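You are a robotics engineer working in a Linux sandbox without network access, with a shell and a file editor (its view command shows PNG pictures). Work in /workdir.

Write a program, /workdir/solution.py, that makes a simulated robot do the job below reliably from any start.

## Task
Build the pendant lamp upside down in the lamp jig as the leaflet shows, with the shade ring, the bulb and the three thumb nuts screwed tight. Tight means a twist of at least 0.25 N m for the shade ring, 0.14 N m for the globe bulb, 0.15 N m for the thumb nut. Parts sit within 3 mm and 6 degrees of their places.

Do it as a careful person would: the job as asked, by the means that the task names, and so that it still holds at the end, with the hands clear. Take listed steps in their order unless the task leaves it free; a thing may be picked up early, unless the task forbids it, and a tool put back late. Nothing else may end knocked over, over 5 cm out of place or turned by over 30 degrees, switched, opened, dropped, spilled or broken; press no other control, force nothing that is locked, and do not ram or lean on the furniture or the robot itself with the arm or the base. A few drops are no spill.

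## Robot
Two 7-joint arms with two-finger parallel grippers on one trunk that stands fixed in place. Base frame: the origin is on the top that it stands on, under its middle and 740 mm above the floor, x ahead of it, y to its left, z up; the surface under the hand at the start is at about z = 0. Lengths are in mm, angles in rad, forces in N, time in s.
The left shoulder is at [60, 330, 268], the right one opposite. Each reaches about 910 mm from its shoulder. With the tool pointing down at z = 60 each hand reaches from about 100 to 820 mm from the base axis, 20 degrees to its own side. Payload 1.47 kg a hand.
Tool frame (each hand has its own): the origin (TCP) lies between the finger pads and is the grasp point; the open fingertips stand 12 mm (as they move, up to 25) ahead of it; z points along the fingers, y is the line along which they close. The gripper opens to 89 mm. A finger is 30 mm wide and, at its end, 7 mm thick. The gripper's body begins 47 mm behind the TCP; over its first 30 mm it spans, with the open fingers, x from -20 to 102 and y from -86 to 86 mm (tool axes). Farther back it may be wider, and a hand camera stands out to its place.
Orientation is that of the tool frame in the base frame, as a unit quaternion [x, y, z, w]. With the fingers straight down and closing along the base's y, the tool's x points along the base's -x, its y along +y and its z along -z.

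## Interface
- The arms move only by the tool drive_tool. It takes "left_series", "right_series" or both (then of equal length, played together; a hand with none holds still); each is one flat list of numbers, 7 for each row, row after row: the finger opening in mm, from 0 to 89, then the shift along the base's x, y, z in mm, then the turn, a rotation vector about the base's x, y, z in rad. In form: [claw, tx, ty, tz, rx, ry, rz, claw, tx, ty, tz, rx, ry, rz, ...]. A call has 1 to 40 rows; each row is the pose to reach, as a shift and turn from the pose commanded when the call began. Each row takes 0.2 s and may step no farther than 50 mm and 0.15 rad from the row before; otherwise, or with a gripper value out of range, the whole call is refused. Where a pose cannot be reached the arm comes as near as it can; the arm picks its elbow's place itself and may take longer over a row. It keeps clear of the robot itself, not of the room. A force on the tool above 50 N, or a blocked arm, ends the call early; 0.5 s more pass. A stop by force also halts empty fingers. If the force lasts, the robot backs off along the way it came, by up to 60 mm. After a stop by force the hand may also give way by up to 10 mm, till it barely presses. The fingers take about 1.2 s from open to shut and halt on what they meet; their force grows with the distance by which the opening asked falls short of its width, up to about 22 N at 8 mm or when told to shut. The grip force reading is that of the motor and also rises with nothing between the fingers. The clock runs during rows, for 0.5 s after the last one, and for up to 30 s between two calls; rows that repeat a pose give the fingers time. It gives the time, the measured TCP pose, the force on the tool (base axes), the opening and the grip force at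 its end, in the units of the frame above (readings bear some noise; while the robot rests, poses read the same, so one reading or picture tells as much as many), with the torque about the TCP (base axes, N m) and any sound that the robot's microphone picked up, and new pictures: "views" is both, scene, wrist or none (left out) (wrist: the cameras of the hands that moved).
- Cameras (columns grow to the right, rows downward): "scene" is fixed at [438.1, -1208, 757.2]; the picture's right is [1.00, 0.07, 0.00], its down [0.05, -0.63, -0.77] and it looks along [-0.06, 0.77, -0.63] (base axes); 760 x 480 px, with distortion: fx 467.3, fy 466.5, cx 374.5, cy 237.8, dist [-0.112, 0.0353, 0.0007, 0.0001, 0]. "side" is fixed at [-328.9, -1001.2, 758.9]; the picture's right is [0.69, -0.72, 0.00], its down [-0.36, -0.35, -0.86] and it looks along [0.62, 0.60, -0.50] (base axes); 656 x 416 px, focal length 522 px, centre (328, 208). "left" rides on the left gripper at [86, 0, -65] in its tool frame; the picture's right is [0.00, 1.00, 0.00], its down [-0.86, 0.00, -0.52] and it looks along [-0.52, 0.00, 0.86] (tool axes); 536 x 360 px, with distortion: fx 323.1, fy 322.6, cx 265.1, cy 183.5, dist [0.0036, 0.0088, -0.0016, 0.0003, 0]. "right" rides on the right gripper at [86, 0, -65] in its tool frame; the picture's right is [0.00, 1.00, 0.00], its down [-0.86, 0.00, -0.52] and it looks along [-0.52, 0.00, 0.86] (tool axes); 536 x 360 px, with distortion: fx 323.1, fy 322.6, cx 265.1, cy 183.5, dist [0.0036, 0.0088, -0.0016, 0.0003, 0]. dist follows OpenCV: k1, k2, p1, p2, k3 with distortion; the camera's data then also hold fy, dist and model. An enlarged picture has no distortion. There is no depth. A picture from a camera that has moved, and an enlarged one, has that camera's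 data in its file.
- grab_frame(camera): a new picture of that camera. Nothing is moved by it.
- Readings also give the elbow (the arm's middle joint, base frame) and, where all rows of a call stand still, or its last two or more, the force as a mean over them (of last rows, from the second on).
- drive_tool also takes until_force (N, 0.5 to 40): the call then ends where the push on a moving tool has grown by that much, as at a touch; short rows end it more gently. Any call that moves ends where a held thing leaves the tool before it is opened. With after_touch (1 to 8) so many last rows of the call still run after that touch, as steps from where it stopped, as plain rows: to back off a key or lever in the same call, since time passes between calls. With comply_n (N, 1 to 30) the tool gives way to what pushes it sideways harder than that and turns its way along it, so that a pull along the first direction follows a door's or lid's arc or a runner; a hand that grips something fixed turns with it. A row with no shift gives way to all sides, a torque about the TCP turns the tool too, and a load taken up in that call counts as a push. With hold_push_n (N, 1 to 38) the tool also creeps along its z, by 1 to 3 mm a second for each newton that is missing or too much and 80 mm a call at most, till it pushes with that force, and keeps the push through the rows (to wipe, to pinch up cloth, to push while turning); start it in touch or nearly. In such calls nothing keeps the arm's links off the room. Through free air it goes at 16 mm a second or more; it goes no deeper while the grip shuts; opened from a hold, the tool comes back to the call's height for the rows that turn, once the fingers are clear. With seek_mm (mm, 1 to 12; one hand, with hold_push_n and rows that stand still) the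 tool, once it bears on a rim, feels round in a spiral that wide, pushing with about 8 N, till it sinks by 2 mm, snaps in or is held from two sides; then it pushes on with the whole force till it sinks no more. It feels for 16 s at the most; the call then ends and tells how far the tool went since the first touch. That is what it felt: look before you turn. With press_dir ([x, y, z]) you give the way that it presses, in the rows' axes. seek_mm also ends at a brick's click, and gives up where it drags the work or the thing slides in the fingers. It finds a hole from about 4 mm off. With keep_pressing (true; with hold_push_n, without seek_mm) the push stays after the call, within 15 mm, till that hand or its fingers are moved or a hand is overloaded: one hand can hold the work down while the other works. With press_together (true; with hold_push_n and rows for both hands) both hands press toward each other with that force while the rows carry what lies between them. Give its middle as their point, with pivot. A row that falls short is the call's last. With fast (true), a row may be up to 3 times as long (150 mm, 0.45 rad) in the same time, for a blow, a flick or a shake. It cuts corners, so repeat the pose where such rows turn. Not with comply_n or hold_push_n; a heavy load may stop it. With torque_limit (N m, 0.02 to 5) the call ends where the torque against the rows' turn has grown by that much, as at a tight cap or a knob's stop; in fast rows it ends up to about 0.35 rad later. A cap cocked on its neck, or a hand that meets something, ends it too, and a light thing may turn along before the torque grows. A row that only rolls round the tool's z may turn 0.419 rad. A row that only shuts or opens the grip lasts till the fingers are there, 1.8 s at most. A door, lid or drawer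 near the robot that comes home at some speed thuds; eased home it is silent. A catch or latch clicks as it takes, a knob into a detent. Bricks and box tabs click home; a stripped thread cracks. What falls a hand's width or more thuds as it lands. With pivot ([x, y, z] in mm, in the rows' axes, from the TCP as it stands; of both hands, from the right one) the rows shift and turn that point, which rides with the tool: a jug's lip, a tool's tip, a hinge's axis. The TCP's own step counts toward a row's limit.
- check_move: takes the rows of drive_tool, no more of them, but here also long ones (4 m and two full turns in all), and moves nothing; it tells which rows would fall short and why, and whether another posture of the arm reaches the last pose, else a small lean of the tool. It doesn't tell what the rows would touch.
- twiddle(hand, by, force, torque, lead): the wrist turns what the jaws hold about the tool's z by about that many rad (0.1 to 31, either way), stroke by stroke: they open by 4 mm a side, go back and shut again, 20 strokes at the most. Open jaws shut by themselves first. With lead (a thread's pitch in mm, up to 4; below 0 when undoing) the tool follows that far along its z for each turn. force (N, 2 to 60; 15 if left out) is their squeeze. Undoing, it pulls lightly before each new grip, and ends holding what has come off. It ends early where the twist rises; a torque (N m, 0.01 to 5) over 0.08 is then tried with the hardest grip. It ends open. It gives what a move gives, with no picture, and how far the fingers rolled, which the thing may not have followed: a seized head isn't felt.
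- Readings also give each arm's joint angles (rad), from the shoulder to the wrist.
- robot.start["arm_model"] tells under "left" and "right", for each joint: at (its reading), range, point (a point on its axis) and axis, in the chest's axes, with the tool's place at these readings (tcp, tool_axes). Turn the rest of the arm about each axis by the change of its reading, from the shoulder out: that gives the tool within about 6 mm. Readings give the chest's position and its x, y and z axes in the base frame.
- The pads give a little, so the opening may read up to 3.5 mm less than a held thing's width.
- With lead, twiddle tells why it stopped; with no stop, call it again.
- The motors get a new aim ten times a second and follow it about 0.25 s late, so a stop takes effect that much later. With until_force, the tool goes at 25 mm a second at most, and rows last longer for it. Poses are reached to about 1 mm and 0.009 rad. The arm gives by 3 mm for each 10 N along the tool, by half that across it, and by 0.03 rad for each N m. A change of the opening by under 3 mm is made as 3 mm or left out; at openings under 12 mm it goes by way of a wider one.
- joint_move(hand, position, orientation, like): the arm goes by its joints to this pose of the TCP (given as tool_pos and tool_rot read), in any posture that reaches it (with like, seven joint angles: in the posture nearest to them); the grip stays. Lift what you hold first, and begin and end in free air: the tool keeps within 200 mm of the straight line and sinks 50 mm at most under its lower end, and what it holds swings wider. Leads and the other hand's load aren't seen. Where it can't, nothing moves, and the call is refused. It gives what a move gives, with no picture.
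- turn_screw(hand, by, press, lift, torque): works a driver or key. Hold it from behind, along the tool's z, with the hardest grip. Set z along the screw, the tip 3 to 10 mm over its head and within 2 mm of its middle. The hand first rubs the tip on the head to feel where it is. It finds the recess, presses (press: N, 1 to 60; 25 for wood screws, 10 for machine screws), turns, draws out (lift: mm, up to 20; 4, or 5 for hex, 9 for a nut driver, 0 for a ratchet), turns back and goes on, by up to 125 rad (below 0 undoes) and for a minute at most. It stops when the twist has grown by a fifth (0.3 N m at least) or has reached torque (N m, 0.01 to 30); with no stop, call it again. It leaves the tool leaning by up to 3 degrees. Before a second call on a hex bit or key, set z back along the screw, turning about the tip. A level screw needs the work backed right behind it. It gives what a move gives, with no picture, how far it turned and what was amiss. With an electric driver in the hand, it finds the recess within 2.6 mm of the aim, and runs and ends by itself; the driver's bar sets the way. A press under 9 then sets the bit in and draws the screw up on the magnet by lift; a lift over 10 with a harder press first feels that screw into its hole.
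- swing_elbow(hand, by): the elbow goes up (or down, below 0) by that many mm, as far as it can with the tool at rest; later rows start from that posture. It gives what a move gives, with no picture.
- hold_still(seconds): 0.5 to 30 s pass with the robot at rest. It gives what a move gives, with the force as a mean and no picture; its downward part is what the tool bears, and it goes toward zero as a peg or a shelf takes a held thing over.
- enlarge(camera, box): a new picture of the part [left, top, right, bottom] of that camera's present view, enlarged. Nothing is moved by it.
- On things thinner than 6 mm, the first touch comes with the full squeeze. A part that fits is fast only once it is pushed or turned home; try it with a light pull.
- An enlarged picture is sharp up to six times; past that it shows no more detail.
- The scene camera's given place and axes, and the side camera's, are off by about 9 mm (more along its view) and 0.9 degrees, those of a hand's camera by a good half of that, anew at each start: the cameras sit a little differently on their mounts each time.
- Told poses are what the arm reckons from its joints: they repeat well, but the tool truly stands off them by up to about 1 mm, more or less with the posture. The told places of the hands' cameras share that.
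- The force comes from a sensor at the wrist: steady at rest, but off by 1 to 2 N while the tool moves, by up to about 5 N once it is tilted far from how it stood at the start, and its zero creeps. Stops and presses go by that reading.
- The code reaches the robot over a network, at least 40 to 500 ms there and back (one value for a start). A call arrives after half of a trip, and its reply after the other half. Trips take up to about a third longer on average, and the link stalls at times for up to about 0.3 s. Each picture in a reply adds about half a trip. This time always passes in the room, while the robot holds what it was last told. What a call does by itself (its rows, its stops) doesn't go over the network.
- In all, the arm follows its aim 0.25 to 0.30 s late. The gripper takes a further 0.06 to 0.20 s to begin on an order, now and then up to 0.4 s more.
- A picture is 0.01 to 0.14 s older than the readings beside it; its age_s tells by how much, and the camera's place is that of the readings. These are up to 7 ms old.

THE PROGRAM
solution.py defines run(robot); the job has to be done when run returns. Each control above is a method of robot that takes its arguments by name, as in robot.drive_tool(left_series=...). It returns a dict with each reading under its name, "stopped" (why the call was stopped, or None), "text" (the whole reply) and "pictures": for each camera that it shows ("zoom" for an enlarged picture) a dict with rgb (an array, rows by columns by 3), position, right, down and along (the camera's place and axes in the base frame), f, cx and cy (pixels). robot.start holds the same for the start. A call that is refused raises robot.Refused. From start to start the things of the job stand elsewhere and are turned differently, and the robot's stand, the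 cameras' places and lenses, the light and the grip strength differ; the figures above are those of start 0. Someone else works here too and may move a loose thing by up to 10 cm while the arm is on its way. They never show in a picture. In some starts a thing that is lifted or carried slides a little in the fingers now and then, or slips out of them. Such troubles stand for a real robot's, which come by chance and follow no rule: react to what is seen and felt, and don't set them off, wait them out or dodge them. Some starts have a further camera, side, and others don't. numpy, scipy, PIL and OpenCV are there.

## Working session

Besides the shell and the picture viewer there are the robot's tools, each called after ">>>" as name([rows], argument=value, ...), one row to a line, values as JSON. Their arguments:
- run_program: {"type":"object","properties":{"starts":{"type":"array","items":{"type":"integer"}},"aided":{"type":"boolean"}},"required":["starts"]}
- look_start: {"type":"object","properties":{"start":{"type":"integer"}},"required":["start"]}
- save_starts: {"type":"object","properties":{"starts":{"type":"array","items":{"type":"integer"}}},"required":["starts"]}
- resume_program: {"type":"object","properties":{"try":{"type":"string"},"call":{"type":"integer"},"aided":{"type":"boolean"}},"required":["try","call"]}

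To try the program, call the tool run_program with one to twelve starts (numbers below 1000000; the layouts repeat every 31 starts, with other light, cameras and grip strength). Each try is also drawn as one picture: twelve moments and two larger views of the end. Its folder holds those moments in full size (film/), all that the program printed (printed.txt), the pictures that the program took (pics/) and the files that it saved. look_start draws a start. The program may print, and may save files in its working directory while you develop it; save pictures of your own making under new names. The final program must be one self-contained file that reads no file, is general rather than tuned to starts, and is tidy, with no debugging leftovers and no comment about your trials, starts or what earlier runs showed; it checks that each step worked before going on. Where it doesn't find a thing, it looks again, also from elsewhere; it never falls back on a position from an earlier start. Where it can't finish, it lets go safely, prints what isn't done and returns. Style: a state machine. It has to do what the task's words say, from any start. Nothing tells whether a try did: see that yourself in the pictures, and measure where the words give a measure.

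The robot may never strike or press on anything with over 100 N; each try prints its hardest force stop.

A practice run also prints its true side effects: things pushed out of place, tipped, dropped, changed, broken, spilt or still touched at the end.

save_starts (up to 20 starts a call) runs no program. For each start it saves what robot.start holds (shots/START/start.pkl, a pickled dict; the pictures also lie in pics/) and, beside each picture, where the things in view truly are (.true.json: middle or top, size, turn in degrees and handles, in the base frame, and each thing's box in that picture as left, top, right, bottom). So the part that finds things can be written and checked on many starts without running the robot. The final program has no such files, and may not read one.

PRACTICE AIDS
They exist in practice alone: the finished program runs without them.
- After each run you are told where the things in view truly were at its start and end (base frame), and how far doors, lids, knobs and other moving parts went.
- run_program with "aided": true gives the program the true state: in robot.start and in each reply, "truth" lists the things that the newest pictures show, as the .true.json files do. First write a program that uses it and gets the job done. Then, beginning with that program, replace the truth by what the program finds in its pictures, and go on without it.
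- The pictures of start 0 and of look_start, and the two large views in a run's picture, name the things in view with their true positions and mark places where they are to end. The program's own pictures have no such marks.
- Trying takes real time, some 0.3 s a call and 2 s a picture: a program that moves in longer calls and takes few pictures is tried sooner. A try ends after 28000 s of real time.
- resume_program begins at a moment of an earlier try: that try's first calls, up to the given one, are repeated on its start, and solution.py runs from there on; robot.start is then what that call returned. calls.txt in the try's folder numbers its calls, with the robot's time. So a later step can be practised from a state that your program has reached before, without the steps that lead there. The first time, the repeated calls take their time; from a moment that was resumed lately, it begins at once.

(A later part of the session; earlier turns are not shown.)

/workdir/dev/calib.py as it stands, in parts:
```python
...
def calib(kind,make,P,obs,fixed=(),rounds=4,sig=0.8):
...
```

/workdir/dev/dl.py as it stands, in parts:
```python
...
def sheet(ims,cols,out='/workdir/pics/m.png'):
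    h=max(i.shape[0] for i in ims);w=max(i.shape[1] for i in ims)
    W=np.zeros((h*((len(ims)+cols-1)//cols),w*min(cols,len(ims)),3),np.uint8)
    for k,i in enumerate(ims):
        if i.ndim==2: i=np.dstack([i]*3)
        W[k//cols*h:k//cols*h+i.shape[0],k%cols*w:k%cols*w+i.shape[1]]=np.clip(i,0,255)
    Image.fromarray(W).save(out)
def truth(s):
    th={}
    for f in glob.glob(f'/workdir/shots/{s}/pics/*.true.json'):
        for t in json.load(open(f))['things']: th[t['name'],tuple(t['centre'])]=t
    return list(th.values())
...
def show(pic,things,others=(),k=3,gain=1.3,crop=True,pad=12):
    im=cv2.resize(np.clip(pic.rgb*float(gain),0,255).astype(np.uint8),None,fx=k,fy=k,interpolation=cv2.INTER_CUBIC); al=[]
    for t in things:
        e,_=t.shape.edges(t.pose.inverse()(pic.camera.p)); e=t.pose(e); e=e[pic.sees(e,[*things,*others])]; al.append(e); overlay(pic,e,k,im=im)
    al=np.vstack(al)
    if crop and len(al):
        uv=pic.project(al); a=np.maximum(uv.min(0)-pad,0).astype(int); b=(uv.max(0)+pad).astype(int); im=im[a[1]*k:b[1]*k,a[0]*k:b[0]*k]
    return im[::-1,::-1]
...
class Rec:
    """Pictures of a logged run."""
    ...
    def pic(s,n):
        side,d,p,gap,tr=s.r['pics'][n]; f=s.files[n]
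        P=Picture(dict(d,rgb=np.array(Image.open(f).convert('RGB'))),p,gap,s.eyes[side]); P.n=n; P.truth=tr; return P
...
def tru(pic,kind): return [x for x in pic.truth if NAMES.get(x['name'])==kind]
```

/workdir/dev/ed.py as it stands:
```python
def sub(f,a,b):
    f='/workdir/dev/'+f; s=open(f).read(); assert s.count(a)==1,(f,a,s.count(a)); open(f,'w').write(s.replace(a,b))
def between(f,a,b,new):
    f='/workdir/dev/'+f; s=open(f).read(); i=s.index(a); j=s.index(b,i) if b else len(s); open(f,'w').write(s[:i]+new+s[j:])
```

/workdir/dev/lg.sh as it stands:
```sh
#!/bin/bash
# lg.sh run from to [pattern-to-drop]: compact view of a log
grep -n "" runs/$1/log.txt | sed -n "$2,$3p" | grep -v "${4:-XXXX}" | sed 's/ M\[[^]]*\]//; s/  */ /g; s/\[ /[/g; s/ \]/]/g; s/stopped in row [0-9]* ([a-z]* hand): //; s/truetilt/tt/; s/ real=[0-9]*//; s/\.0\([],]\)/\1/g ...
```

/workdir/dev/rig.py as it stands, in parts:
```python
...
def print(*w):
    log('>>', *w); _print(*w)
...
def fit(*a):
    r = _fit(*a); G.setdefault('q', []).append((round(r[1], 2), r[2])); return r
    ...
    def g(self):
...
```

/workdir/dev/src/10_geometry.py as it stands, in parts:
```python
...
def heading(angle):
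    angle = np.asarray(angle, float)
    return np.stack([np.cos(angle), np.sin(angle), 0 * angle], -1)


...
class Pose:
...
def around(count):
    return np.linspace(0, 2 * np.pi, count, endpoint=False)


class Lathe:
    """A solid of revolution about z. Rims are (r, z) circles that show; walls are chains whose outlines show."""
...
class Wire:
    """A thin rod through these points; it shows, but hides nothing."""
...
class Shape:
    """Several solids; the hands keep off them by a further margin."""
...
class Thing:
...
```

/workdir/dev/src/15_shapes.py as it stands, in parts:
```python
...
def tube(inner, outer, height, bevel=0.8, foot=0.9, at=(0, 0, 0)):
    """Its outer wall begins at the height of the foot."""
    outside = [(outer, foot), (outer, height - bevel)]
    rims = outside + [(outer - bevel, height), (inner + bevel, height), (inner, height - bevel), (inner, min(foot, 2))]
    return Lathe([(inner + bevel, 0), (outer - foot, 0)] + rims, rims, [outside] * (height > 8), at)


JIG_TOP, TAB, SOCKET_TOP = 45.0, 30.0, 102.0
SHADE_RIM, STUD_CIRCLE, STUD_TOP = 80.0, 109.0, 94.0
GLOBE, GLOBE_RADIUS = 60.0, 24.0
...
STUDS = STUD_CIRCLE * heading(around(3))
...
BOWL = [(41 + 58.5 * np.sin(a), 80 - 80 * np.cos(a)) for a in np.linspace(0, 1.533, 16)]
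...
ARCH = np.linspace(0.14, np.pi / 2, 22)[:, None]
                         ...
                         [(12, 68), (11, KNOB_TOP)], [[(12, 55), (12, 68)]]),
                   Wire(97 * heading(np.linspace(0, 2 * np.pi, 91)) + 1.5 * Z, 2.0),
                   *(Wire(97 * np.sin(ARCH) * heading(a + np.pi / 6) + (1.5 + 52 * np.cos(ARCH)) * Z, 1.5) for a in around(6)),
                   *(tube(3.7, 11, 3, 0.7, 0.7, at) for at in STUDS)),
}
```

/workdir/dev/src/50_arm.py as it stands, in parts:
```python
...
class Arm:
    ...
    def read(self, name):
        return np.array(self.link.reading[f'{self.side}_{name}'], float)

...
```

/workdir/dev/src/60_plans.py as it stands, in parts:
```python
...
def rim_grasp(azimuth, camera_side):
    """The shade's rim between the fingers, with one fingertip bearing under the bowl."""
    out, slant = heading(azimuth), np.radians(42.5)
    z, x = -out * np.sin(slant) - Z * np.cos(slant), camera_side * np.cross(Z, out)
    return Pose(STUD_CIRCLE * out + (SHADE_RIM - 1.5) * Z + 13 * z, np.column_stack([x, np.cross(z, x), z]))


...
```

```bash
cd /workdir; ls runs | tail -14; grep -n "INSERT\|ALIGN\|lower\|fit\|seat\|>>" runs/030_start4/log.txt | sed -n '/guard/,$p' | head -60 | cut -c1-220
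```

```text
029_start2
029_start9
030_start0
030_start10
030_start13
030_start15
030_start17
030_start19
030_start2
030_start26
030_start4
030_start5
030_start8
030_start9
725:   fit57@552 (0.51, 561) 0.51 moved [-0.4 -0.8  0. ] guard [403.3 270.3 244.8] tilt 0.8 ERR [-1.2 -1.1  1.8] yawerr 0 truetilt 0 
726:   seat28@552 (0.61, 237) moved [ 0.3  0.6 -0.7] shade [404.3 270.4  94.6] tilt 0.3 ERR [-0.5  0.2 -0.4] yawerr 1 truetilt 0 yaw 28.6
728:   fit58@554 (0.5, 563) 0.5 moved [-0.1 -0.1  0.1] guard [405.2 269.5 211.2] tilt 0.4 ERR [-1.  -1.6  3.2] yawerr 1 truetilt 1 
729:   seat29@554 (0.6, 436) moved [ 0.5  0.6 -0.5] shade [404.7 270.5  94.8] tilt 0.3 ERR [-0.2  0.3 -0.2] yawerr 1 truetilt 0 yaw 28.6
730:INSERT t=1255.9 real=6348 
734:   fit59@558 (0.52, 547) 0.52 moved [-0.1 -0.2  0.1] guard [405.  269.1 185.1] tilt 0.3 ERR [-1.3 -1.9  2.1] yawerr -0 truetilt 1 
735:   lower 90.0 [0. 0. 0.] 0.0 height 90.9 ok
738:   fit60@561 (0.53, 544) 0.53 moved [-0.1 -0.2  0.2] guard [404.6 269.9 176.9] tilt 0.8 ERR [-0.9 -1.6  2.9] yawerr 0 truetilt 0 
739:   lower 77.0 [0. 0. 0.] 0.0 height 82.8 ok
744:   seat30@564 (0.57, 221) moved [ 1.5  3.6 -1.7] shade [405.2 271.8  93.7] tilt 0.9 ERR [ 0.5  2.4 -1.3] yawerr 2 truetilt 0 yaw 29.5
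745:   fit61@564 (0.6, 655) 0.6 moved [-1.4 -2.8  2.3] guard [404.4 270.  177.9] tilt 0.5 ERR [-1.1 -1.3  3.9] yawerr 0 truetilt 0 
746:>> The guard stands too high.
758:ALIGN t=1290.2 real=6525 
760:   fit62@574 (0.5, 560) 0.49 moved [-0.1 -0.2 -1.6] guard [405.8 273.1 240.5] tilt 0.6 ERR [-1.  -1.6  1.5] yawerr -0 truetilt 1 
761:   seat31@574 (0.59, 231) moved [ 0.7  0.7 -0.9] shade [404.7 270.4  94.4] tilt 0.3 ERR [-0.2  0.2 -0.6] yawerr 1 truetilt 0 yaw 28.7
763:   fit63@576 (0.51, 558) 0.5 moved [0.1 0.5 0.3] guard [405.3 269.8 211.3] tilt 0.4 ERR [-0.7 -1.   2.3] yawerr -0 truetilt 1 
764:   seat32@576 (0.6, 429) moved [ 0.6  0.6 -0.9] shade [404.7 270.3  94.4] tilt 0.3 ERR [-0.2  0.1 -0.6] yawerr 1 truetilt 0 yaw 28.8
765:INSERT t=1294.0 real=6546 
770:   fit64@581 (0.52, 551) 0.52 moved [-0.2 -0.7 -0.1] guard [404.1 269.9 184.2] tilt 0.7 ERR [-1.  -1.6  2.2] yawerr -0 truetilt 0 
771:   lower 90.0 [0. 0. 0.] 0.0 height 90.6 ok
773:   fit65@583 (0.52, 540) 0.52 moved [-0.2 -0.2  0.3] guard [405.5 270.  176.8] tilt 0.6 ERR [-0.8 -2.3  2.8] yawerr -0 truetilt 0 
774:   lower 77.0 [0. 0. 0.] 0.0 height 83.2 ok
779:   seat33@586 (0.53, 222) moved [ 0.3  1.5 -1. ] shade [404.9 270.6  94.3] tilt 0.2 ERR [-0.2  0.7 -0.7] yawerr -1 truetilt 0 yaw 28.0
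780:   fit66@586 (0.59, 672) 0.59 moved [ 0.2 -1.2  0.9] guard [404.9 269.7 177.6] tilt 0.6 ERR [-1.5 -1.6  3.6] yawerr 0 truetilt 0 
781:>> The guard stands too high.
793:ALIGN t=1327.9 real=6726 
795:   fit67@596 (0.51, 558) 0.51 moved [ 0.4  0.7 -0.9] guard [404.9 271.5 242.4] tilt 0.3 ERR [-0.5 -0.3  2.4] yawerr 0 truetilt 1 
796:   seat34@596 (0.59, 235) moved [ 0.7  0.7 -0.4] shade [404.6 270.8  94.9] tilt 0.5 ERR [-0.2  0.4 -0.1] yawerr 0 truetilt 0 yaw 29.2
798:   fit68@598 (0.5, 558) 0.5 moved [-0. -0.  0.] guard [405.3 269.6 210.8] tilt 0.5 ERR [-0.8 -0.6  2.8] yawerr 0 truetilt 0 
799:   seat35@598 (0.6, 423) moved [ 0.6  0.9 -0.5] shade [404.8 270.7  94.8] tilt 0.3 ERR [-0.1  0.5 -0.2] yawerr 0 truetilt 0 yaw 29.4
800:INSERT t=1331.7 real=6748 
805:   fit69@603 (0.51, 552) 0.51 moved [-0.1 -0.1  0.3] guard [404.9 269.5 185.6] tilt 0.3 ERR [-1.4 -1.5  2.6] yawerr 0 truetilt 0 
806:   lower 90.0 [0. 0. 0.] 0.0 height 91.4 ok
809:   fit70@606 (0.53, 535) 0.54 moved [-0.1 -0.1  0.1] guard [405.3 270.3 177.1] tilt 0.3 ERR [-0.9 -0.8  3.1] yawerr 0 truetilt 0 
810:   lower 77.0 [0. 0. 0.] 0.0 height 82.4 ok
815:   seat36@609 (0.56, 218) moved [ 2.   3.5 -1.4] shade [405.1 271.4  94. ] tilt 1.2 ERR [ 0.7  2.1 -1. ] yawerr 0 truetilt 0 yaw 29.3
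816:   fit71@609 (0.59, 675) 0.59 moved [-1.6 -3.   1.6] guard [404.6 269.7 177.9] tilt 0.6 ERR [-0.7 -1.6  3.9] yawerr 0 truetilt 0 
817:>> The guard stands too high.
829:ALIGN t=1367.9 real=6982 
831:   fit72@619 (0.5, 559) 0.49 moved [ 0.3  0.7 -1.3] guard [406.7 272.6 242.2] tilt 1.4 ERR [-1.1 -0.6  3.2] yawerr 1 truetilt 2 
832:   seat37@619 (0.6, 234) moved [ 0.7  0.7 -0.3] shade [404.7 270.6  95. ] tilt 0.4 ERR [-0.1  0.4  0. ] yawerr 0 truetilt 0 yaw 29.3
834:   fit73@621 (0.5, 561) 0.51 moved [ 0.  -0.1  0.1] guard [404.9 269.9 211. ] tilt 0.5 ERR [-1.  -1.2  3. ] yawerr 0 truetilt 1 
835:   seat38@621 (0.6, 434) moved [ 0.9  0.7 -0.5] shade [404.9 270.6  94.9] tilt 0.3 ERR [ 0.1  0.3 -0.1] yawerr 0 truetilt 0 yaw 29.3
836:INSERT t=1371.7 real=7003 
842:   fit74@627 (0.51, 567) 0.52 moved [0.  0.1 0.3] guard [406.4 269.8 190.1] tilt 0.7 ERR [-1.2 -1.2  3.1] yawerr 1 truetilt 1 
843:   lower 90.0 [0. 0. 0.] 0.0 height 96.5 SHORT
849:   fit75@633 (0.53, 566) 0.53 moved [ 0.   0.  -0.2] guard [406.1 269.8 190.3] tilt 0.3 ERR [-1.  -1.4  2.3] yawerr 0 truetilt 0 
850:   lower 90.0 [0. 0. 0.] 0.01 height 95.9 SHORT
856:   fit76@639 (0.52, 560) 0.53 moved [-0.1 -0.1  0.1] guard [404.9 270.1 185.3] tilt 0.7 ERR [-0.9 -0.7  2.3] yawerr -0 truetilt 1 
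857:   lower 90.0 [0. 0. 0.] -0.01 height 91.5 ok
861:   fit77@643 (0.54, 537) 0.53 moved [-0.  -0.2  0.2] guard [405.7 269.4 177. ] tilt 0.5 ERR [-0.5 -0.9  3. ] yawerr -0 truetilt 0 
862:   lower 77.0 [0. 0. 0.] -0.01 height 82.6 ok
867:   seat39@646 (0.55, 225) moved [ 2.2  3.7 -1.4] shade [405.6 271.7  94. ] tilt 1.0 ERR [ 1.1  2.4 -1. ] yawerr -0 truetilt 0 yaw 29.0
868:   fit78@646 (0.59, 681) 0.59 moved [-1.5 -3.1  1.9] guard [405.  269.8 177.9] tilt 0.7 ERR [-1.4 -1.6  3.9] yawerr -0 truetilt 0 
869:>> The guard stands too high.
881:ALIGN t=1428.2 real=7321 
883:   fit79@656 (0.5, 558) 0.51 moved [ 0.2  0.3 -1.2] guard [406.2 273.1 241.6] tilt 1.2 ERR [-1.6 -1.3  2.6] yawerr 0 truetilt 2 
884:   seat40@656 (0.61, 231) moved [ 0.4  0.6 -0.7] shade [404.3 270.1  94.6] tilt 0.3 ERR [-0.5  0.1 -0.4] yawerr -0 truetilt 0 yaw 28.8
886:   fit80@658 (0.5, 556) 0.5 moved [-0. -0. -0.] guard [405.3 270.8 210.3] tilt 0.4 ERR [-0.7 -1.4  2.3] yawerr -0 truetilt 1 
887:   seat41@658 (0.59, 431) moved [ 0.5  0.6 -0.8] shade [404.9 270.6  94.6] tilt 0.4 ERR [-0.1  0.3 -0.4] yawerr -0 truetilt 0 yaw 28.8
```

```bash
cd /workdir && sed -n 60,90p dev/dl.py && cat dev/calib.py | head -70 && cat > /tmp/g.py <<'EOF'
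exec(open('/workdir/dev/dl.py').read())
R=Rec('030_start4')
ims=[]
for n in (554,564):
    p=R.pic(n); ims.append(cv2.resize(np.clip(p.rgb*1.3,0,255).astype(np.uint8),None,fx=2,fy=2,interpolation=cv2.INTER_CUBIC))
f=R.r['fits'][61]; g=Thing('guard',Pose(*f['end']))
ims.append(show(R.pic(564),[g],k=2,crop=False)[::-1,::-1])
f=R.r['fits'][58]; g=Thing('guard',Pose(*f['end']))
ims.append(show(R.pic(554),[g],k=2,crop=False)[::-1,::-1])
sheet(ims,2)
EOF
python3 /tmp/g.py
```

```text
    def pic(s,n):
        side,d,p,gap,tr=s.r['pics'][n]; f=s.files[n]
        P=Picture(dict(d,rgb=np.array(Image.open(f).convert('RGB'))),p,gap,s.eyes[side]); P.n=n; P.truth=tr; return P
    def fit(s,k):
        f=s.r['fits'][k]; return f,Thing(f['kind'],Pose(*f['end'])),[s.pic(n) for n in f['pics']],[Thing(a,Pose(*b)) for a,b in f['others']]
def tru(pic,kind): return [x for x in pic.truth if NAMES.get(x['name'])==kind]
# joint least squares of shape parameters and poses on recorded pictures
exec(open('/workdir/dev/dl.py').read())
def calib(kind,make,P,obs,fixed=(),rounds=4,sig=0.8):
    names=[k for k in P if k not in fixed]; P=dict(P); poses=[o[1] for o in obs]
    for it in range(rounds):
        sh=make(**P); per=[make(**{**P,k:P[k]+0.013}) for k in names]; rows=[];rhs=[];info=[]
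        n=len(names)+6*len(obs)
        for i,(pic,_,others,centre) in enumerate(obs):
            pose=poses[i]; eye=pose.inverse()(pic.camera.p); L,T=sh.edges(eye)
            seen=pic.sees(pose(L),[Thing(kind,pose,sh),*others]); uv=pic.project(pose(L))
            al=unit(pic.project(pose(L+0.1*T))-uv); ac=al[:,::-1]*(1,-1); reach=2.5 if it==0 else 1.5
            off=np.arange(-reach,reach+.01,0.25); lines=uv[:,None]+off[:,None]*ac[:,None]
            g=np.linalg.norm(sample(pic.tones,lines+0.5*ac[:,None])-sample(pic.tones,lines-0.5*ac[:,None]),axis=-1)
            k=g.argmax(1); ok=seen&(k>0)&(k<len(off)-1)&(g.max(1)>0.05)
            w=np.maximum(g-0.8*g.max(1,keepdims=True),0)+1e-9; d=w@off/w.sum(1)
            J=np.zeros((len(L),n))
            for j,s2 in enumerate(per):
                L2=s2.edges(eye)[0]
                if L2.shape==L.shape: J[:,j]=((pic.project(pose(L2))-uv)*ac).sum(1)/0.013
            c=pose(sh.middle); b=len(names)+6*i
            for j,e in enumerate(np.eye(3)):
                J[:,b+j]=((pic.project(pose(L)+0.05*e)-uv)*ac).sum(1)/0.05
                J[:,b+3+j]=((pic.project(pose.turned(turn(e*0.001),c)(L))-uv)*ac).sum(1)/0.001
            wt=1/np.sqrt(1+(d/0.7)**2)/0.9
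            rows.append((J*wt[:,None])[ok]); rhs.append((d*wt)[ok]); info.append((ok.sum(),round(float(np.abs(d[ok]).mean()),2)))
            pr=np.zeros((6,n)); pr[:3,b:b+3]=np.eye(3)/sig; pr[3:,b+3:b+6]=np.eye(3)/0.02
            ctr=pose((0,0,sh.hull[:,2].max()/2))
            rows.append(pr); rhs.append(np.r_[(centre-ctr)/sig,turn_vector(obs[i][1].R@pose.R.T)/0.02])
        rows.append(np.eye(len(names),n)/1.5); rhs.append(np.zeros(len(names)))
        A=np.vstack(rows); x=np.linalg.lstsq(A,np.concatenate(rhs),rcond=None)[0]
        for j,k in enumerate(names): P[k]+=x[j]
        for i in range(len(obs)):
            b=len(names)+6*i; poses[i]=poses[i].turned(turn(x[b+3:b+6]),poses[i](sh.middle)).shifted(x[b:b+3])
    sd=np.sqrt(np.diag(np.linalg.inv(A.T@A)))
    print({k:f'{P[k]:.2f}±{sd[j]:.2f}' for j,k in enumerate(names)}); 
    err=np.array([p((0,0,sh.hull[:,2].max()/2))-o[3] for p,o in zip(poses,obs)]); print('err mean',err.mean(0),'sd',err.std(0),'res',np.mean([i[1] for i in info]),len(obs))
    return P,poses
def truth_pose(kind,t):
    th=true_thing(dict(t,tilt=t['tilt'] if t['tilt']>20 else 0)); return th.pose
def others_of(pic,kind):
    return [true_thing(t) for t in pic.truth if t['name'] in NAMES and NAMES[t['name']]!=kind]
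```

View /workdir/pics/m.png

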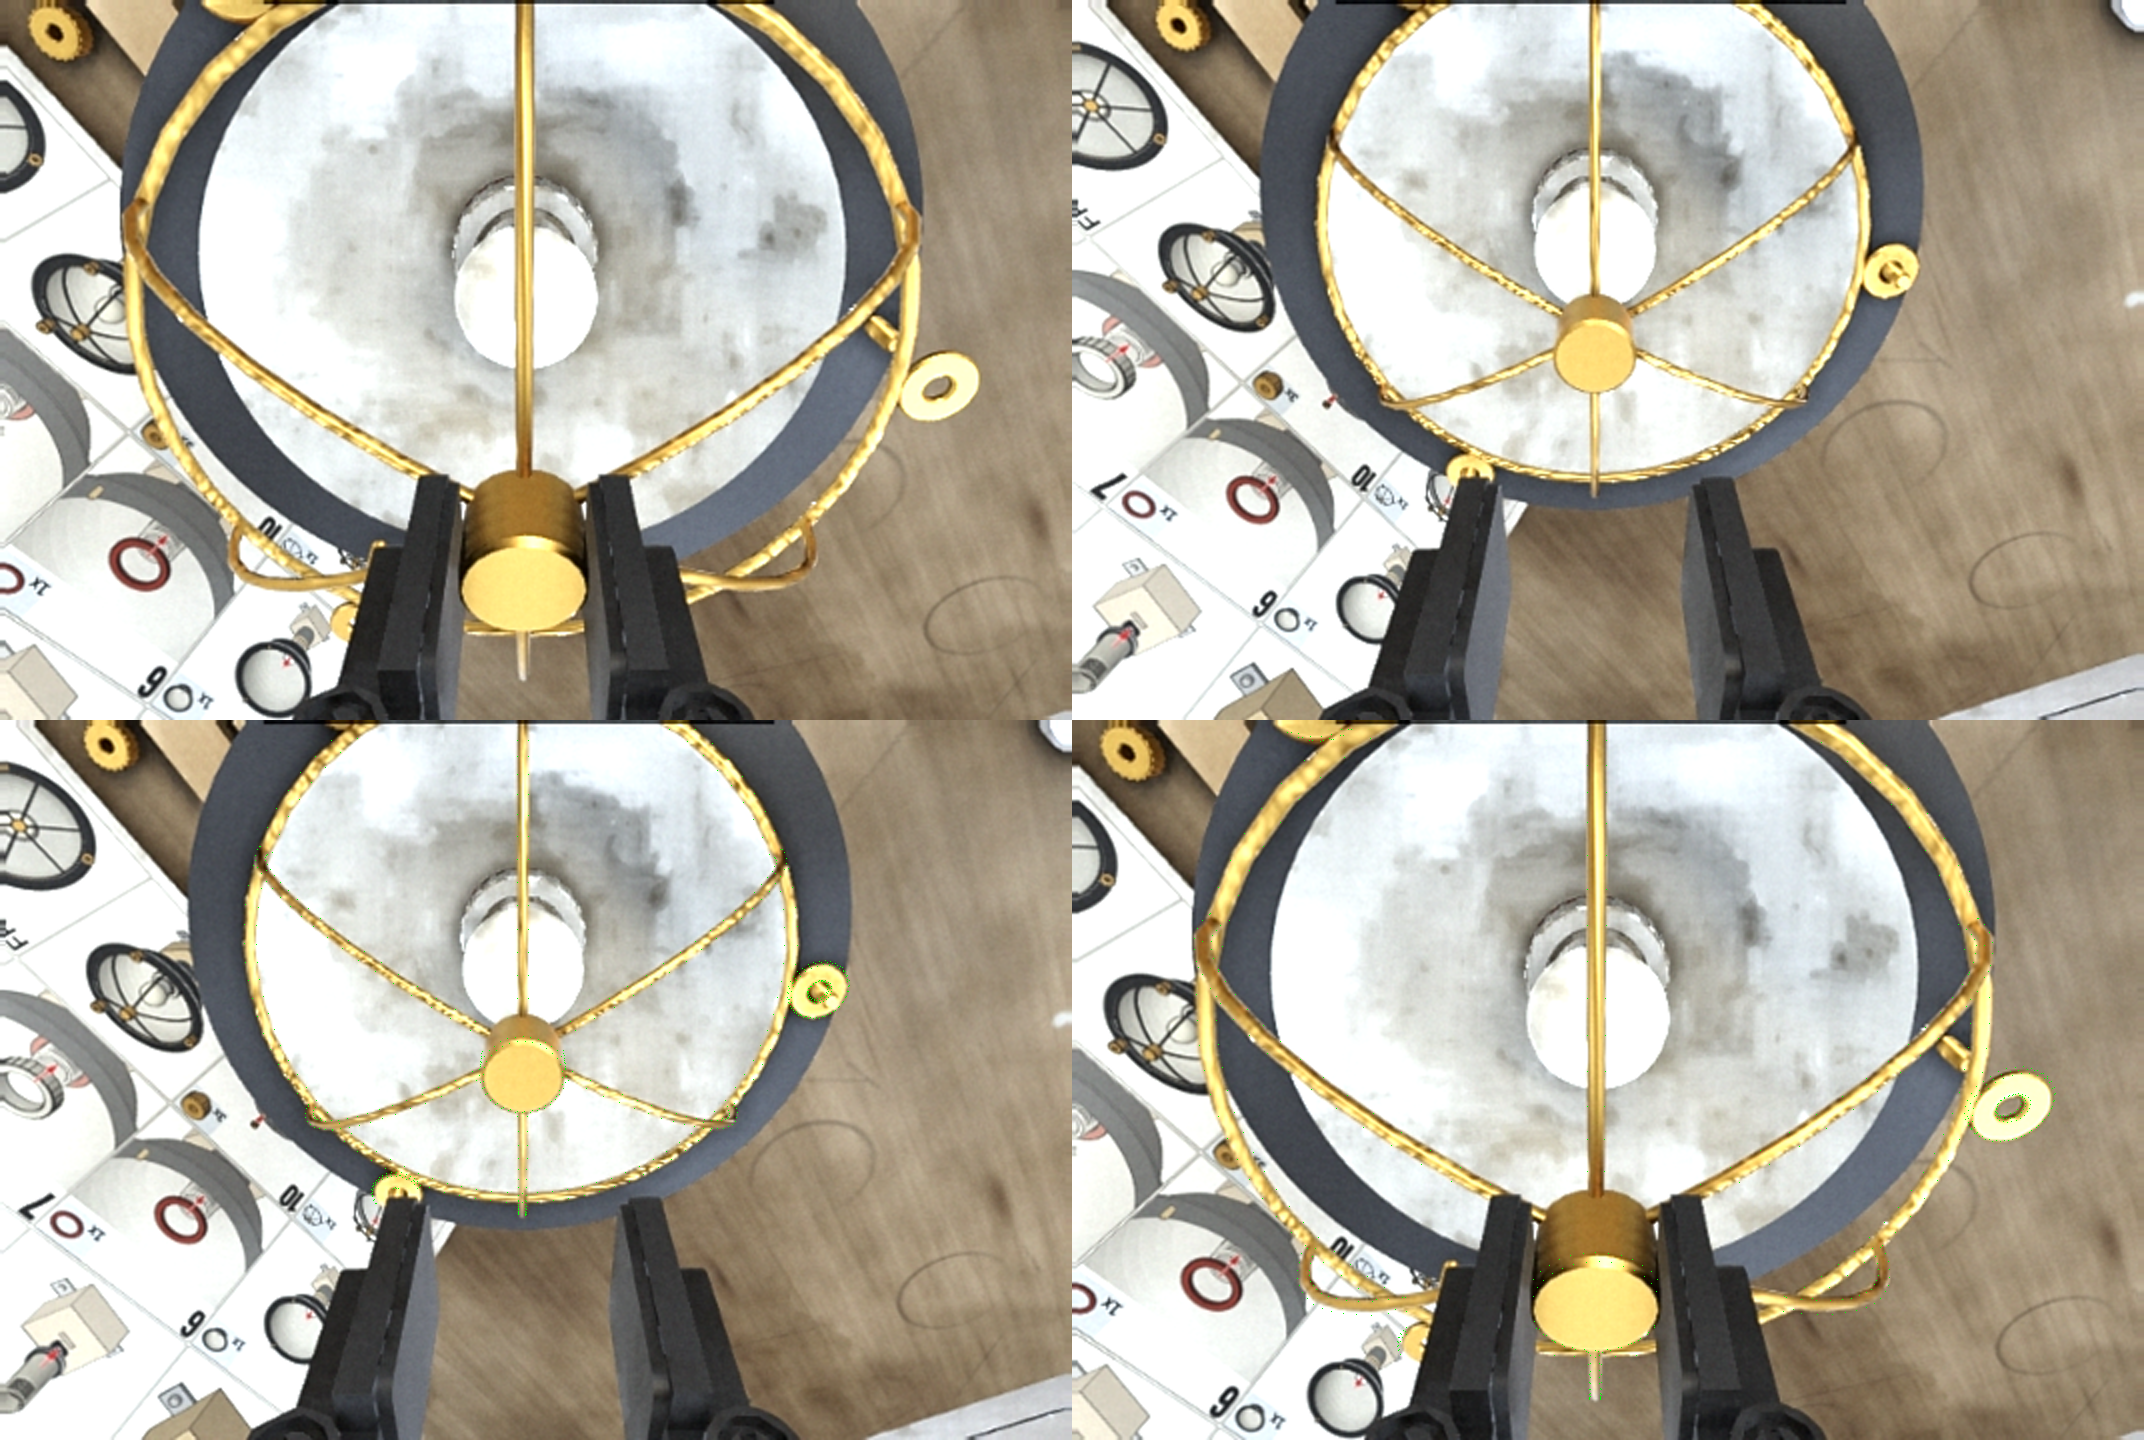

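```bash
cd /workdir && cat > /tmp/g.py <<'EOF'
exec(open('/workdir/dev/calib.py').read())
obs=[]
for s in (4,8,9,17,19,26):
    R=Rec(f'030_start{s}'); ks=[k for k,f in enumerate(R.r['fits']) if f['kind']=='guard']
    for k in ks[:10]:
        f,t,pics,others=R.fit(k); p=pics[-1]; x=tru(p,'guard')
        if not x or f['q'][0][0]<0.4: continue
        x=x[0]; c=np.array(x['centre'])-10*heading(np.radians(x['yaw']+90))
        obs.append((p,t.pose,[o for o in others if o.kind!='guard'],c))
print(x, len(obs))
def make(R=97,rz=1.5,rr=2.0,aR=97,az=1.5,ah=52,ar=1.5,kr=12,kt=69,ez=0,eo=11,ei=3.7,ec=109,kf=55):
    sh=Shape(Lathe([(0, 46), (60, 36), (92, 0), (100, 0), (90, 26), (62, 44), (0, 55)], opaque=False),
                   Lathe([(0, 52), (kr, 52), (kr, kt-1), (kr-1, kt), (0, kt)],[(kr, kt-1), (kr-1, kt)], [[(kr, kf), (kr, kt-1)]]),
                   Wire(R * heading(np.linspace(0, 2 * np.pi, 91)) + rz * Z, rr),
                   *(Wire(aR * np.sin(ARCH) * heading(a + np.pi / 6) + (az + ah * np.cos(ARCH)) * Z, ar) for a in around(6)),
                   *(tube(ei, eo, 3, 0.7, 0.7, at*ec/109+ez*Z) for at in STUDS))
    sh.hull=sh.hull.copy(); sh.hull[:,2]=np.minimum(sh.hull[:,2],69); sh.hull[0,2]=69
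    return sh
P=dict(R=97,rz=1.5,rr=2.0,aR=97,az=1.5,ah=52,ar=1.5,kr=12,kt=69,ez=0,eo=11,ei=3.7,ec=109,kf=55)
P,poses=calib('guard',make,P,obs,fixed=('kf',),rounds=6,sig=0.7)
pickle.dump((P,poses),open('/tmp/g.pkl','wb'))
EOF
time python3 /tmp/g.py
```

```text
{'name': 'wire guard', 'centre': [410.0, 312.0, 209.0], 'size': [212.0, 221.0, 70.0], 'yaw': -149.0, 'tilt': 0, 'foot_top_z': [174.0, 244.0]} 60
{'R': '98.36±0.06', 'rz': '2.03±0.13', 'rr': '1.91±0.01', 'aR': '98.39±0.06', 'az': '2.05±0.15', 'ah': '49.97±0.08', 'ar': '1.41±0.00', 'kr': '11.97±0.01', 'kt': '68.99±0.10', 'ez': '-0.21±0.12', 'eo': '10.70±1.50', 'ei': '3.58±0.01', 'ec': '110.19±0.06'}
err mean [-0.13 -0.08 -0.07] sd [0.33 0.38 0.53] res 0.41016666666666673 60
real	0m14.229s
user	0m15.828s
sys	0m0.547s
```

```bash
cd /workdir && cat > /tmp/g2.py <<'EOF'
exec(open('/workdir/dev/calib.py').read())
obs=[]
for s in (0,4,5,8,9,10,13,15,17,19,26):
    R=Rec(f'030_start{s}'); ks=[k for k,f in enumerate(R.r['fits']) if f['kind']=='shade']
    for k in ks[:6]:
        f,t,pics,others=R.fit(k); p=pics[-1]; x=tru(p,'shade')
        if not x or f['q'][0][0]<0.4 or x[0]['tilt']>1: continue
        x=x[0]; c=np.array(x['centre'])
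        obs.append((p,t.pose,[o for o in others if o.kind!='shade'],c))
    ks=[f for f in R.r['seats'] if f['kind']=='guard' and f['state']=='align']
    for f in ks[:4]:
        p=R.pic(f['pics'][-1]); x=tru(p,'shade')
        if x: obs.append((p,Pose(*f['end']),[Thing(a,Pose(*b)) for a,b,c in f['things'] if a!='shade'],np.array(x[0]['centre'])))
print(x, len(obs))
def make(ri=98,ro=120,rz=80,sc=109,sr=3,st=94,hz=2,hr=19.7):
    sh=Shape(Lathe([(19.7, 0)] + BOWL + [(120, 77), (120, 80), (98, 80)] + [(r - 1.5, z + 2 - z / 40) for r, z in BOWL[::-1]]
                         + [(19.7, 2)], [(ri, rz), (ro, rz), (hr, hz)], []),
                   *(Lathe([(0, 80), (sr-.3, 80), (sr-.3, st-1), (2, st), (0, st)], [(sr-0.2, st-0.7)], [[(sr, 81), (sr, 93)]], at*sc/109)
                     for at in STUDS))
    sh.hull=sh.hull.copy(); sh.hull[:,2]=np.minimum(sh.hull[:,2],94); sh.hull[0,2]=94
    return sh
P=dict(ri=98,ro=120,rz=80,sc=109,sr=3,st=94,hz=2,hr=19.7)
P,poses=calib('shade',make,P,obs,rounds=6,sig=0.6)
for s in (0,):
    for x in truth(s): print(x['name'],x['size'],x.get('foot_top_z'))
EOF
time python3 /tmp/g2.py
```

```text
[{'name': 'dome shade', 'centre': [405.0, 320.0, 142.0], 'size': [240.0, 236.0, 94.0], 'yaw': -148.0, 'tilt': 0, 'foot_top_z': [95.0, 189.0]}] 68
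{'ri': '98.28±0.05', 'ro': '120.01±0.06', 'rz': '79.63±0.09', 'sc': '110.15±0.08', 'sr': '3.17±0.01', 'st': '93.05±0.12', 'hz': '2.40±0.14', 'hr': '19.54±0.05'}
err mean [ 0.12 -0.14  0.  ] sd [0.39 0.4  0.5 ] res 0.24411764705882355 68
lamp socket [48.0, 48.0, 102.0] [0.0, 102.0]
neck sleeve [54.0, 54.0, 32.0] [0.0, 32.0]
brass collar [58.0, 58.0, 12.0] [0.0, 12.0]
dome shade [240.0, 236.0, 94.0] [0.0, 94.0]
heat washer [56.0, 56.0, 4.0] [15.0, 19.0]
wire guard [212.0, 221.0, 70.0] [-1.0, 69.0]
shade ring [56.0, 56.0, 14.0] [0.0, 14.0]
globe bulb [46.0, 46.0, 84.0] [-11.0, 50.0]
thumb nut [22.0, 22.0, 16.0] [0.0, 16.0]
thumb nut [22.0, 22.0, 16.0] [0.0, 16.0]
thumb nut [22.0, 22.0, 16.0] [0.0, 16.0]
socket block [150.0, 70.0, 38.0] [0.0, 38.0]
washer rest [75.0, 75.0, 15.0] [0.0, 15.0]
lamp leaflet [420.0, 193.0, 265.0] [0.0, 265.0]
real	0m8.569s
user	0m9.856s
sys	0m0.246s
```

```bash
cd /workdir/dev && python3 - <<'EOF'
exec(open('/workdir/dev/ed.py').read())
sub('src/15_shapes.py',"SHADE_RIM, STUD_CIRCLE, STUD_TOP = 80.0, 109.0, 94.0","SHADE_RIM, STUD_CIRCLE, STUD_TOP = 80.0, 110.0, 94.0")
sub('src/15_shapes.py',"""                   Wire(97 * heading(np.linspace(0, 2 * np.pi, 91)) + 1.5 * Z, 2.0),
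                   *(Wire(97 * np.sin(ARCH) * heading(a + np.pi / 6) + (1.5 + 52 * np.cos(ARCH)) * Z, 1.5) for a in around(6)),
                   *(tube(3.7, 11, 3, 0.7, 0.7, at) for at in STUDS)),""","""                   Lathe([(96.4, 2), (98.2, 0.2), (100, 2), (98.2, 3.8)]),
                   Wire(98.2 * heading(np.linspace(0, 2 * np.pi, 91)) + 2 * Z, 1.95),
                   *(Wire(98.2 * np.sin(ARCH) * heading(a + np.pi / 6) + (2 + 50 * np.cos(ARCH)) * Z, 1.45) for a in around(6)),
                   *(tube(3.6, 11, 3, 0.7, 0.7, at) for at in STUDS)),""")
sub('src/60_plans.py',"return Pose(STUD_CIRCLE * out +","return Pose((STUD_CIRCLE - 1) * out +")
EOF
cd ..; n=$(wc -l < runs/030_start8/log.txt); W=230 dev/lg.sh 030_start8 $((n-42)) $n
```

```text
561: fit44@420 (0.6, 687) 0.6 moved [0.8 0.1 1.3] guard [404. -131.4 177.2] tilt 0.5 ERR [1.3 0.7 3.2] yawerr -1 tt 0 
562:>> The guard stands too high.
563: height guard 83.9
564:PLAN t=932.2 
565:APPROACH t=932.2 right guard spot=None
566: #421 935.4 drive r p[404.5,-131.2,341.3] F[-0.1,0.3,0.2] g41.7 
567: #422 936.4 joint r p[405.4,-130.8,336.9] F[0.2,0.6,0.7] g41.7 
568:GRIP t=936.4 
569: #424 937.7 drive r p[404.6,-131.2,327] F[-0.1,0.7,0.8] g41.7 
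570: #425 941.0 driveF r p[405.5,-130.7,278.9] F[0.1,0.6,0.1] g41.7 
571: #426 943.0 driveF r p[404.7,-131.2,257.7] F[-0.1,0.5,0.5] g41.7 
572: #427 944.7 drive r p[404.4,-131,257.3] F[-0.1,0.3,0.7] g23.1 
573: #428 946.7 drive r p[404.5,-130.9,297.5] F[-0.2,0.7,-1.1] g23.1 
574:ALIGN t=946.7 
575: #429 947.8 joint r p[402.9,-131.4,323.1] F[0.1,0.5,-1.1] g23.1 
576: fit45@430 (0.51, 548) 0.5 moved [-0.5 -0.5 -2.] guard [403.4 -131.2 241.] tilt 1.0 ERR [0.9 0.4 1.] yawerr 0 tt 1 
577: seat26@430 (0.59, 229) moved [-0.3 -0.2 -1.6] shade [403.5 -131.3 94.3] tilt 0.1 ERR [0.5 -0.2 -0.7] yawerr -1 tt 0 yaw -0.7
578: #431 949.9 drive r p[404.6,-130.7,292.6] F[-0.2,0.6,-0.8] g23.1 
579: fit46@432 (0.51, 547) 0.5 moved [0.1 0.1 0.1] guard [403.8 -131.3 210.7] tilt 0.2 ERR [0.9 0.6 1.7] yawerr 0 tt 0 
580: seat27@432 (0.61, 420) moved [-0.2 -0.2 -1.5] shade [403.4 -131.4 94.4] tilt 0.2 ERR [0.5 -0.3 -0.6] yawerr -1 tt 0 yaw -0.7
581:INSERT t=949.9 
582: #433 951.8 drive r p[404.9,-130.3,274.3] F[-0.3,0.4,-0.5] g23.1 
583: #434 952.8 drive r p[403.9,-130.9,274.3] F[0.3,0.5,-0.8] g23.1 
584: #435 953.7 drive r p[404.8,-130.4,273.4] F[0.1,0.8,-1.2] g23.1 
585: #436 956.7 driveF r p[404.7,-130.3,267] F[0.3,0.7,-1] g23.1 
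586: fit47@437 (0.51, 541) 0.5 moved [0.3 0.1 0.2] guard [404.2 -131.5 185.3] tilt 0.6 ERR [1.3 0.7 1.3] yawerr 0 tt 1 
587: lower 90.0 [0. 0. 0.] 0.0 height 91.6 ok
588: #438 960.9 driveF r p[404.4,-130.4,258.6] F[0.2,0.9,-0.8] g23.1 
589: #439 963.0 driveF r p[404.3,-130.4,257.2] F[0.7,0.7,0.5] g23.1 TOUCH
590: #440 964.7 driveF r p[403.8,-130.6,257.2] F[0.6,0.9,1.2] g23.1 TOUCH
591: fit48@441 (0.51, 529) 0.51 moved [0.7 0.4 0.6] guard [403.4 -130.9 176.2] tilt 0.6 ERR [1.8 1.1 2.2] yawerr 0 tt 0 
592: lower 77.0 [0. 0. 0.] 0.0 height 82.4 ok
593: #442 966.9 drive r p[404.1,-130.6,257.2] F[-0.1,0.2,0.1] g33.7 
594: #443 968.5 drive r p[406.3,-129.8,337.2] F[-0.1,0.5,0.3] g33.7 
595: height guard 82.4
596:CHECK t=968.5 
597: seat28@444 (0.53, 217) moved [-0.8 2. -0.2] shade [404.4 -130.3 95.7] tilt 1.1 ERR [0.8 1.4 0.7] yawerr 1 tt 0 yaw 0.4
598: fit49@444 (0.6, 679) 0.59 moved [0.5 -2. -0.6] guard [403.8 -131.1 176.9] tilt 0.5 ERR [1. 0.9 2.9] yawerr 0 tt 0 
599: height guard 83.0
600:PLAN t=968.5 
601:FINISH t=968.5 
602: #445 979.1 joint r p[276.7,-666.7,369.4] F[0,0.2,0.5] g33.7 
603:>> Not done: nut, nut, nut.
```

```bash
cd /workdir && cat dev/dry.py; ls shots | tr '\n' ' '; cat dev/src/40_chain.py
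```

```text
# kinematic dry run of the whole state machine with perception stubbed out
exec(open('/workdir/dev/t7.py').read())
class Sim(Fake):
    def drive_tool(s,**kw):
        r=Fake.drive_tool(s,**kw); j=s.job
        for h in('left','right'):
            if j.errand and j.errand.arm.side==h:
                w=PARTS[j.errand.thing.kind].width
                if s.r[h+'_finger_gap']<w-4 and j.errand.arm.opening<w-4: s.r[h+'_finger_gap']=r[h+'_finger_gap']=w-1
        return r
    def twiddle(s,hand,**kw):
        t=s.job.errand.thing; d=s.job.height(t)-PARTS[t.kind].seat
        Fake.drive_tool(s,**{hand+'_series':[PARTS[t.kind].width+8,0,0,-d,0,0,0]})
        return dict(s.reply(30),stopped='rose to the torque asked for')
Arm.look=lambda self:None
Scout.sight=lambda *a:True; Scout.sight_load=lambda *a:None; Scout.sight_seat=lambda s,*a:s.planner.square_up()
def sp(self,t,p):
    P=PARTS[t.kind]; rel=self.planner.place(t,0).inverse()*t.pose
    if rel.p[2]<P.seat: t.pose=self.planner.place(t,P.seat,rel.yaw)
    return True
Scout.sight_placed=sp; Scout.review=lambda *a:None
def turn_tab(*a): pass
Eye.calibrate=lambda *a:None
def survey(self):
    for arm,y in((self.right,-560),(self.left,330),(self.right,-250)): arm.look_around((360,y,330))
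    self.right.park(); self.left.look_around((360,60,330))
    for t in world(S): self.bench.add(t)
    return State.PLAN
Job.survey=survey; Scout.discover=lambda *a:None
if os.environ.get('V'):
    def wrapst(n):
        f=getattr(Job,n)
        def g(self):
            e=self.errand; print('  ',n,e and (e.arm.side,e.thing.kind,e.spot and e.spot.p,e.arm.pose.p.round(),e.arm.joints)); return f(self)
        setattr(Job,n,g)
    for n in('approach','align','set_aside','check','recover','screw'): wrapst(n)
_route=Arm.route; seen=set(); VIA=[0]
def route(self,goal,q):
    r=_route(self,goal,q); key=(self.side,*self.pose.p.round(-1))
    if r and len(r[1])>1: VIA[0]+=1
    if r is None and key not in seen:
        seen.add(key); d=self.ascent(goal,q); a=[self.ascent(self.pose,self.joints,-b*self.pose.axis) for b in(0,45,90)]
        print(f'NOROUTE {self.side} {self.load and self.load.kind} {self.pose.p.round()}->{goal.p.round()} q0 {self.joints} q1 {q} tops',[round(x[-1][0].p[2]) if x else None for x in a+[d]],np.array(self.clearances(np.array([a[0][-1][1],d[-1][1]]))).round().tolist())
    return r
Arm.route=route
for S in [int(a) for a in sys.argv[1:]]:
    t0=time.time(); r=Sim(S); j=r.job=Job(r); print('START',S); j.run(); print(S,'errands',j.errands,'sim',round(r.t),'cpu',round(time.time()-t0),'via',VIA,'barred',[len(a.barred) for a in j.arms],flush=True)
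0 1 10 11 12 13 14 15 16 17 18 19 2 20 21 22 23 24 25 26 27 28 29 3 30 31 32 33 4 5 6 7 8 9 

# ---------------------------------------------------------------------------
# Kinematics and the bulk of an arm
# ---------------------------------------------------------------------------

WIDE = 88.8
LINK_BALLS = 10


def tip_reach(opening):
    """How far the fingertips stand ahead of the TCP; the fingers ride on 55 mm links."""
    return 11.0 + np.sqrt(55.0 ** 2 - (35.5 - (WIDE - opening) / 2) ** 2) - 42.0


def finger_solids(opening):
    half, tip = opening / 2, tip_reach(opening)
    return [Slab((-15.5, side * half, tip - back), (15.5, side * (half + thick), tip - front))
            for side in (1, -1) for thick, front, back in ((7.3, 0, 16), (13, 16, 40), (30, 40, 75))]


@cache
def hand_balls(opening):
    """Balls (x, y, z, radius) in the tool frame that fill the fingers, the body and the camera."""
    half, tip = opening / 2, tip_reach(opening)
    balls = [(x, side * (half + out), tip - back, radius) for side in (1, -1)
             for out, back, radius, span in ((3.6, 3.6, 3.7, 12.5), (3.6, 10, 3.7, 12.5), (6, 20, 6.5, 9.5),
                                             (6, 32, 7, 9), (11, 46, 10, 8), (26, 61, 13, 6))
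             for x in np.linspace(-span, span, 5 if radius < 5 else 3)]
    balls += [(0, y, -68, 21) for y in (-30, 0, 30)] + [(0, y, -95, 30) for y in (-28, 28)]
    balls += [(0, 0, -125, 43), (0, 0, -165, 46), (55, 0, -100, 10), (72, 0, -88, 10), (-43, 0, -92, 19)]
    balls += [(x, y, z, 13) for y in (-9, 9) for x, z in ((86, -67), (93, -80))]
    return np.array(balls, float)


class Chain:
    """Kinematics of one arm; every method takes a batch of joint vectors."""

    def __init__(self, model, chest):
        self.limits = np.array(model['range'])
        self.zero = np.array(model['at'])
        self.axes = unit(np.array(model['axis']) @ chest.R.T)
        self.points = chest(model['point'])
        self.tcp = chest(model['tcp'])
        self.tool = turn(turn_vector(chest.R @ np.array(model['tool_axes']).T))
        self.crosses = [np.cross(axis, np.eye(3)).T for axis in self.axes]
        self.shoulder = self.points[1]

    def forward(self, q):
        """Tool places, tool axes, joint places and joint axes."""
        q = np.atleast_2d(q) - self.zero
        R, shift = np.tile(np.eye(3), (len(q), 1, 1)), np.zeros((len(q), 3))
        points, axes = [], []
        for i, cross in enumerate(self.crosses):
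            points.append(R @ self.points[i] + shift)
            axes.append(R @ self.axes[i])
            angle = q[:, i, None, None]
            R = R @ (np.eye(3) + np.sin(angle) * cross + (1 - np.cos(angle)) * (cross @ cross))
            shift = points[-1] - R @ self.points[i]
        return R @ self.tcp + shift, R @ self.tool, np.stack(points, 1), np.stack(axes, 1)

    def solve(self, q, p, R, free, roll=True, rounds=30):
        """Least joint motion toward the poses; gives the joints and which of them arrived."""
        q = np.array(q, float)
        for _ in range(rounds):
            place, frame, points, axes = self.forward(q)
            if roll:
                spin, spins = turn_vector(R @ frame.transpose(0, 2, 1)), axes
            else:
                along = frame[:, :, 2]
                spin = np.cross(along, R[..., 2])
                spins = axes - along[:, None] * (axes * along[:, None]).sum(-1, keepdims=True)
            error = np.hstack([p - place, 300 * spin])
            miss = np.linalg.norm(error, axis=1)
            if miss.max() < 0.05:
                break
            J = np.concatenate([np.cross(axes, place[:, None] - points), 300 * spins], 2)[:, free]
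            normal = J @ J.transpose(0, 2, 1) + 40 * np.eye(len(free))
            step = np.linalg.solve(normal, J @ error[..., None])[..., 0]
            q[:, free] += step / np.maximum(1, np.abs(step).max(1, keepdims=True) / 0.5)
        return q, (miss < 0.5) & ((frame[:, :, 2] * R[..., 2]).sum(-1) > 0)

    def postures(self, p, R):
        """Postures over a range of elbow swings that point the tool as asked, its roll aside."""
        sense = self.axes[0, 2]
        bearing = np.arctan2(p[1] - self.shoulder[1], p[0] - self.shoulder[0])
        bends = (0.0,) if R[2, 2] < -0.95 else (0.0, 1.3, -1.3)
        seeds = [(sense * bearing - 0.8 * swivel, -0.2, swivel, 2.0, bend, 1.3, 0.0)
                 for swivel in np.linspace(-1.25, 1.25, 11) for bend in bends]
        q, arrived = self.solve(seeds, p, R, [0, 1, 3, 4, 5], roll=False)
        q[:, [0, 4]] = wrap(q[:, [0, 4]])
        q = q[arrived & (self.slack(q)[:, :6].min(1) > 0.06)]
        return q[np.unique(np.round(q, 1), axis=0, return_index=True)[1]]

    def rolled(self, q, R):
        """The same postures with the last joint set so that the tool has the axes R."""
        _, frame, _, axes = self.forward(q)
        q = q.copy()
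        sine = (np.cross(frame[:, :, 0], R[:, 0]) * axes[:, 6]).sum(1)
        q[:, 6] = wrap(q[:, 6] + np.arctan2(sine, frame[:, :, 0] @ R[:, 0]))
        return q

    def slack(self, q):
        return np.minimum(q - self.limits[:, 0], self.limits[:, 1] - q)

    def link_balls(self, q):
        """Centres (posture, ball, 3) and radii of balls that fill the links."""
        place, frame, points, axes = self.forward(q)
        shoulder, elbow, wrist = points[:, 1], points[:, 3], points[:, 4]
        forearm = axes[:, 4] * np.sign(((wrist - elbow) * axes[:, 4]).sum(1, keepdims=True))
        centres = [shoulder + (points[:, 2] - shoulder) * t for t in (0.35, 0.7)] + [elbow]
        centres += [wrist - forearm * back for back in (320, 240, 160, 80, 0)]
        centres += [place - frame[:, :, 2] * back for back in (247, 200)]
        return np.stack(centres, 1), np.array([75, 70, 85, 70, 55, 55, 60, 70, 62, 50], float)
```

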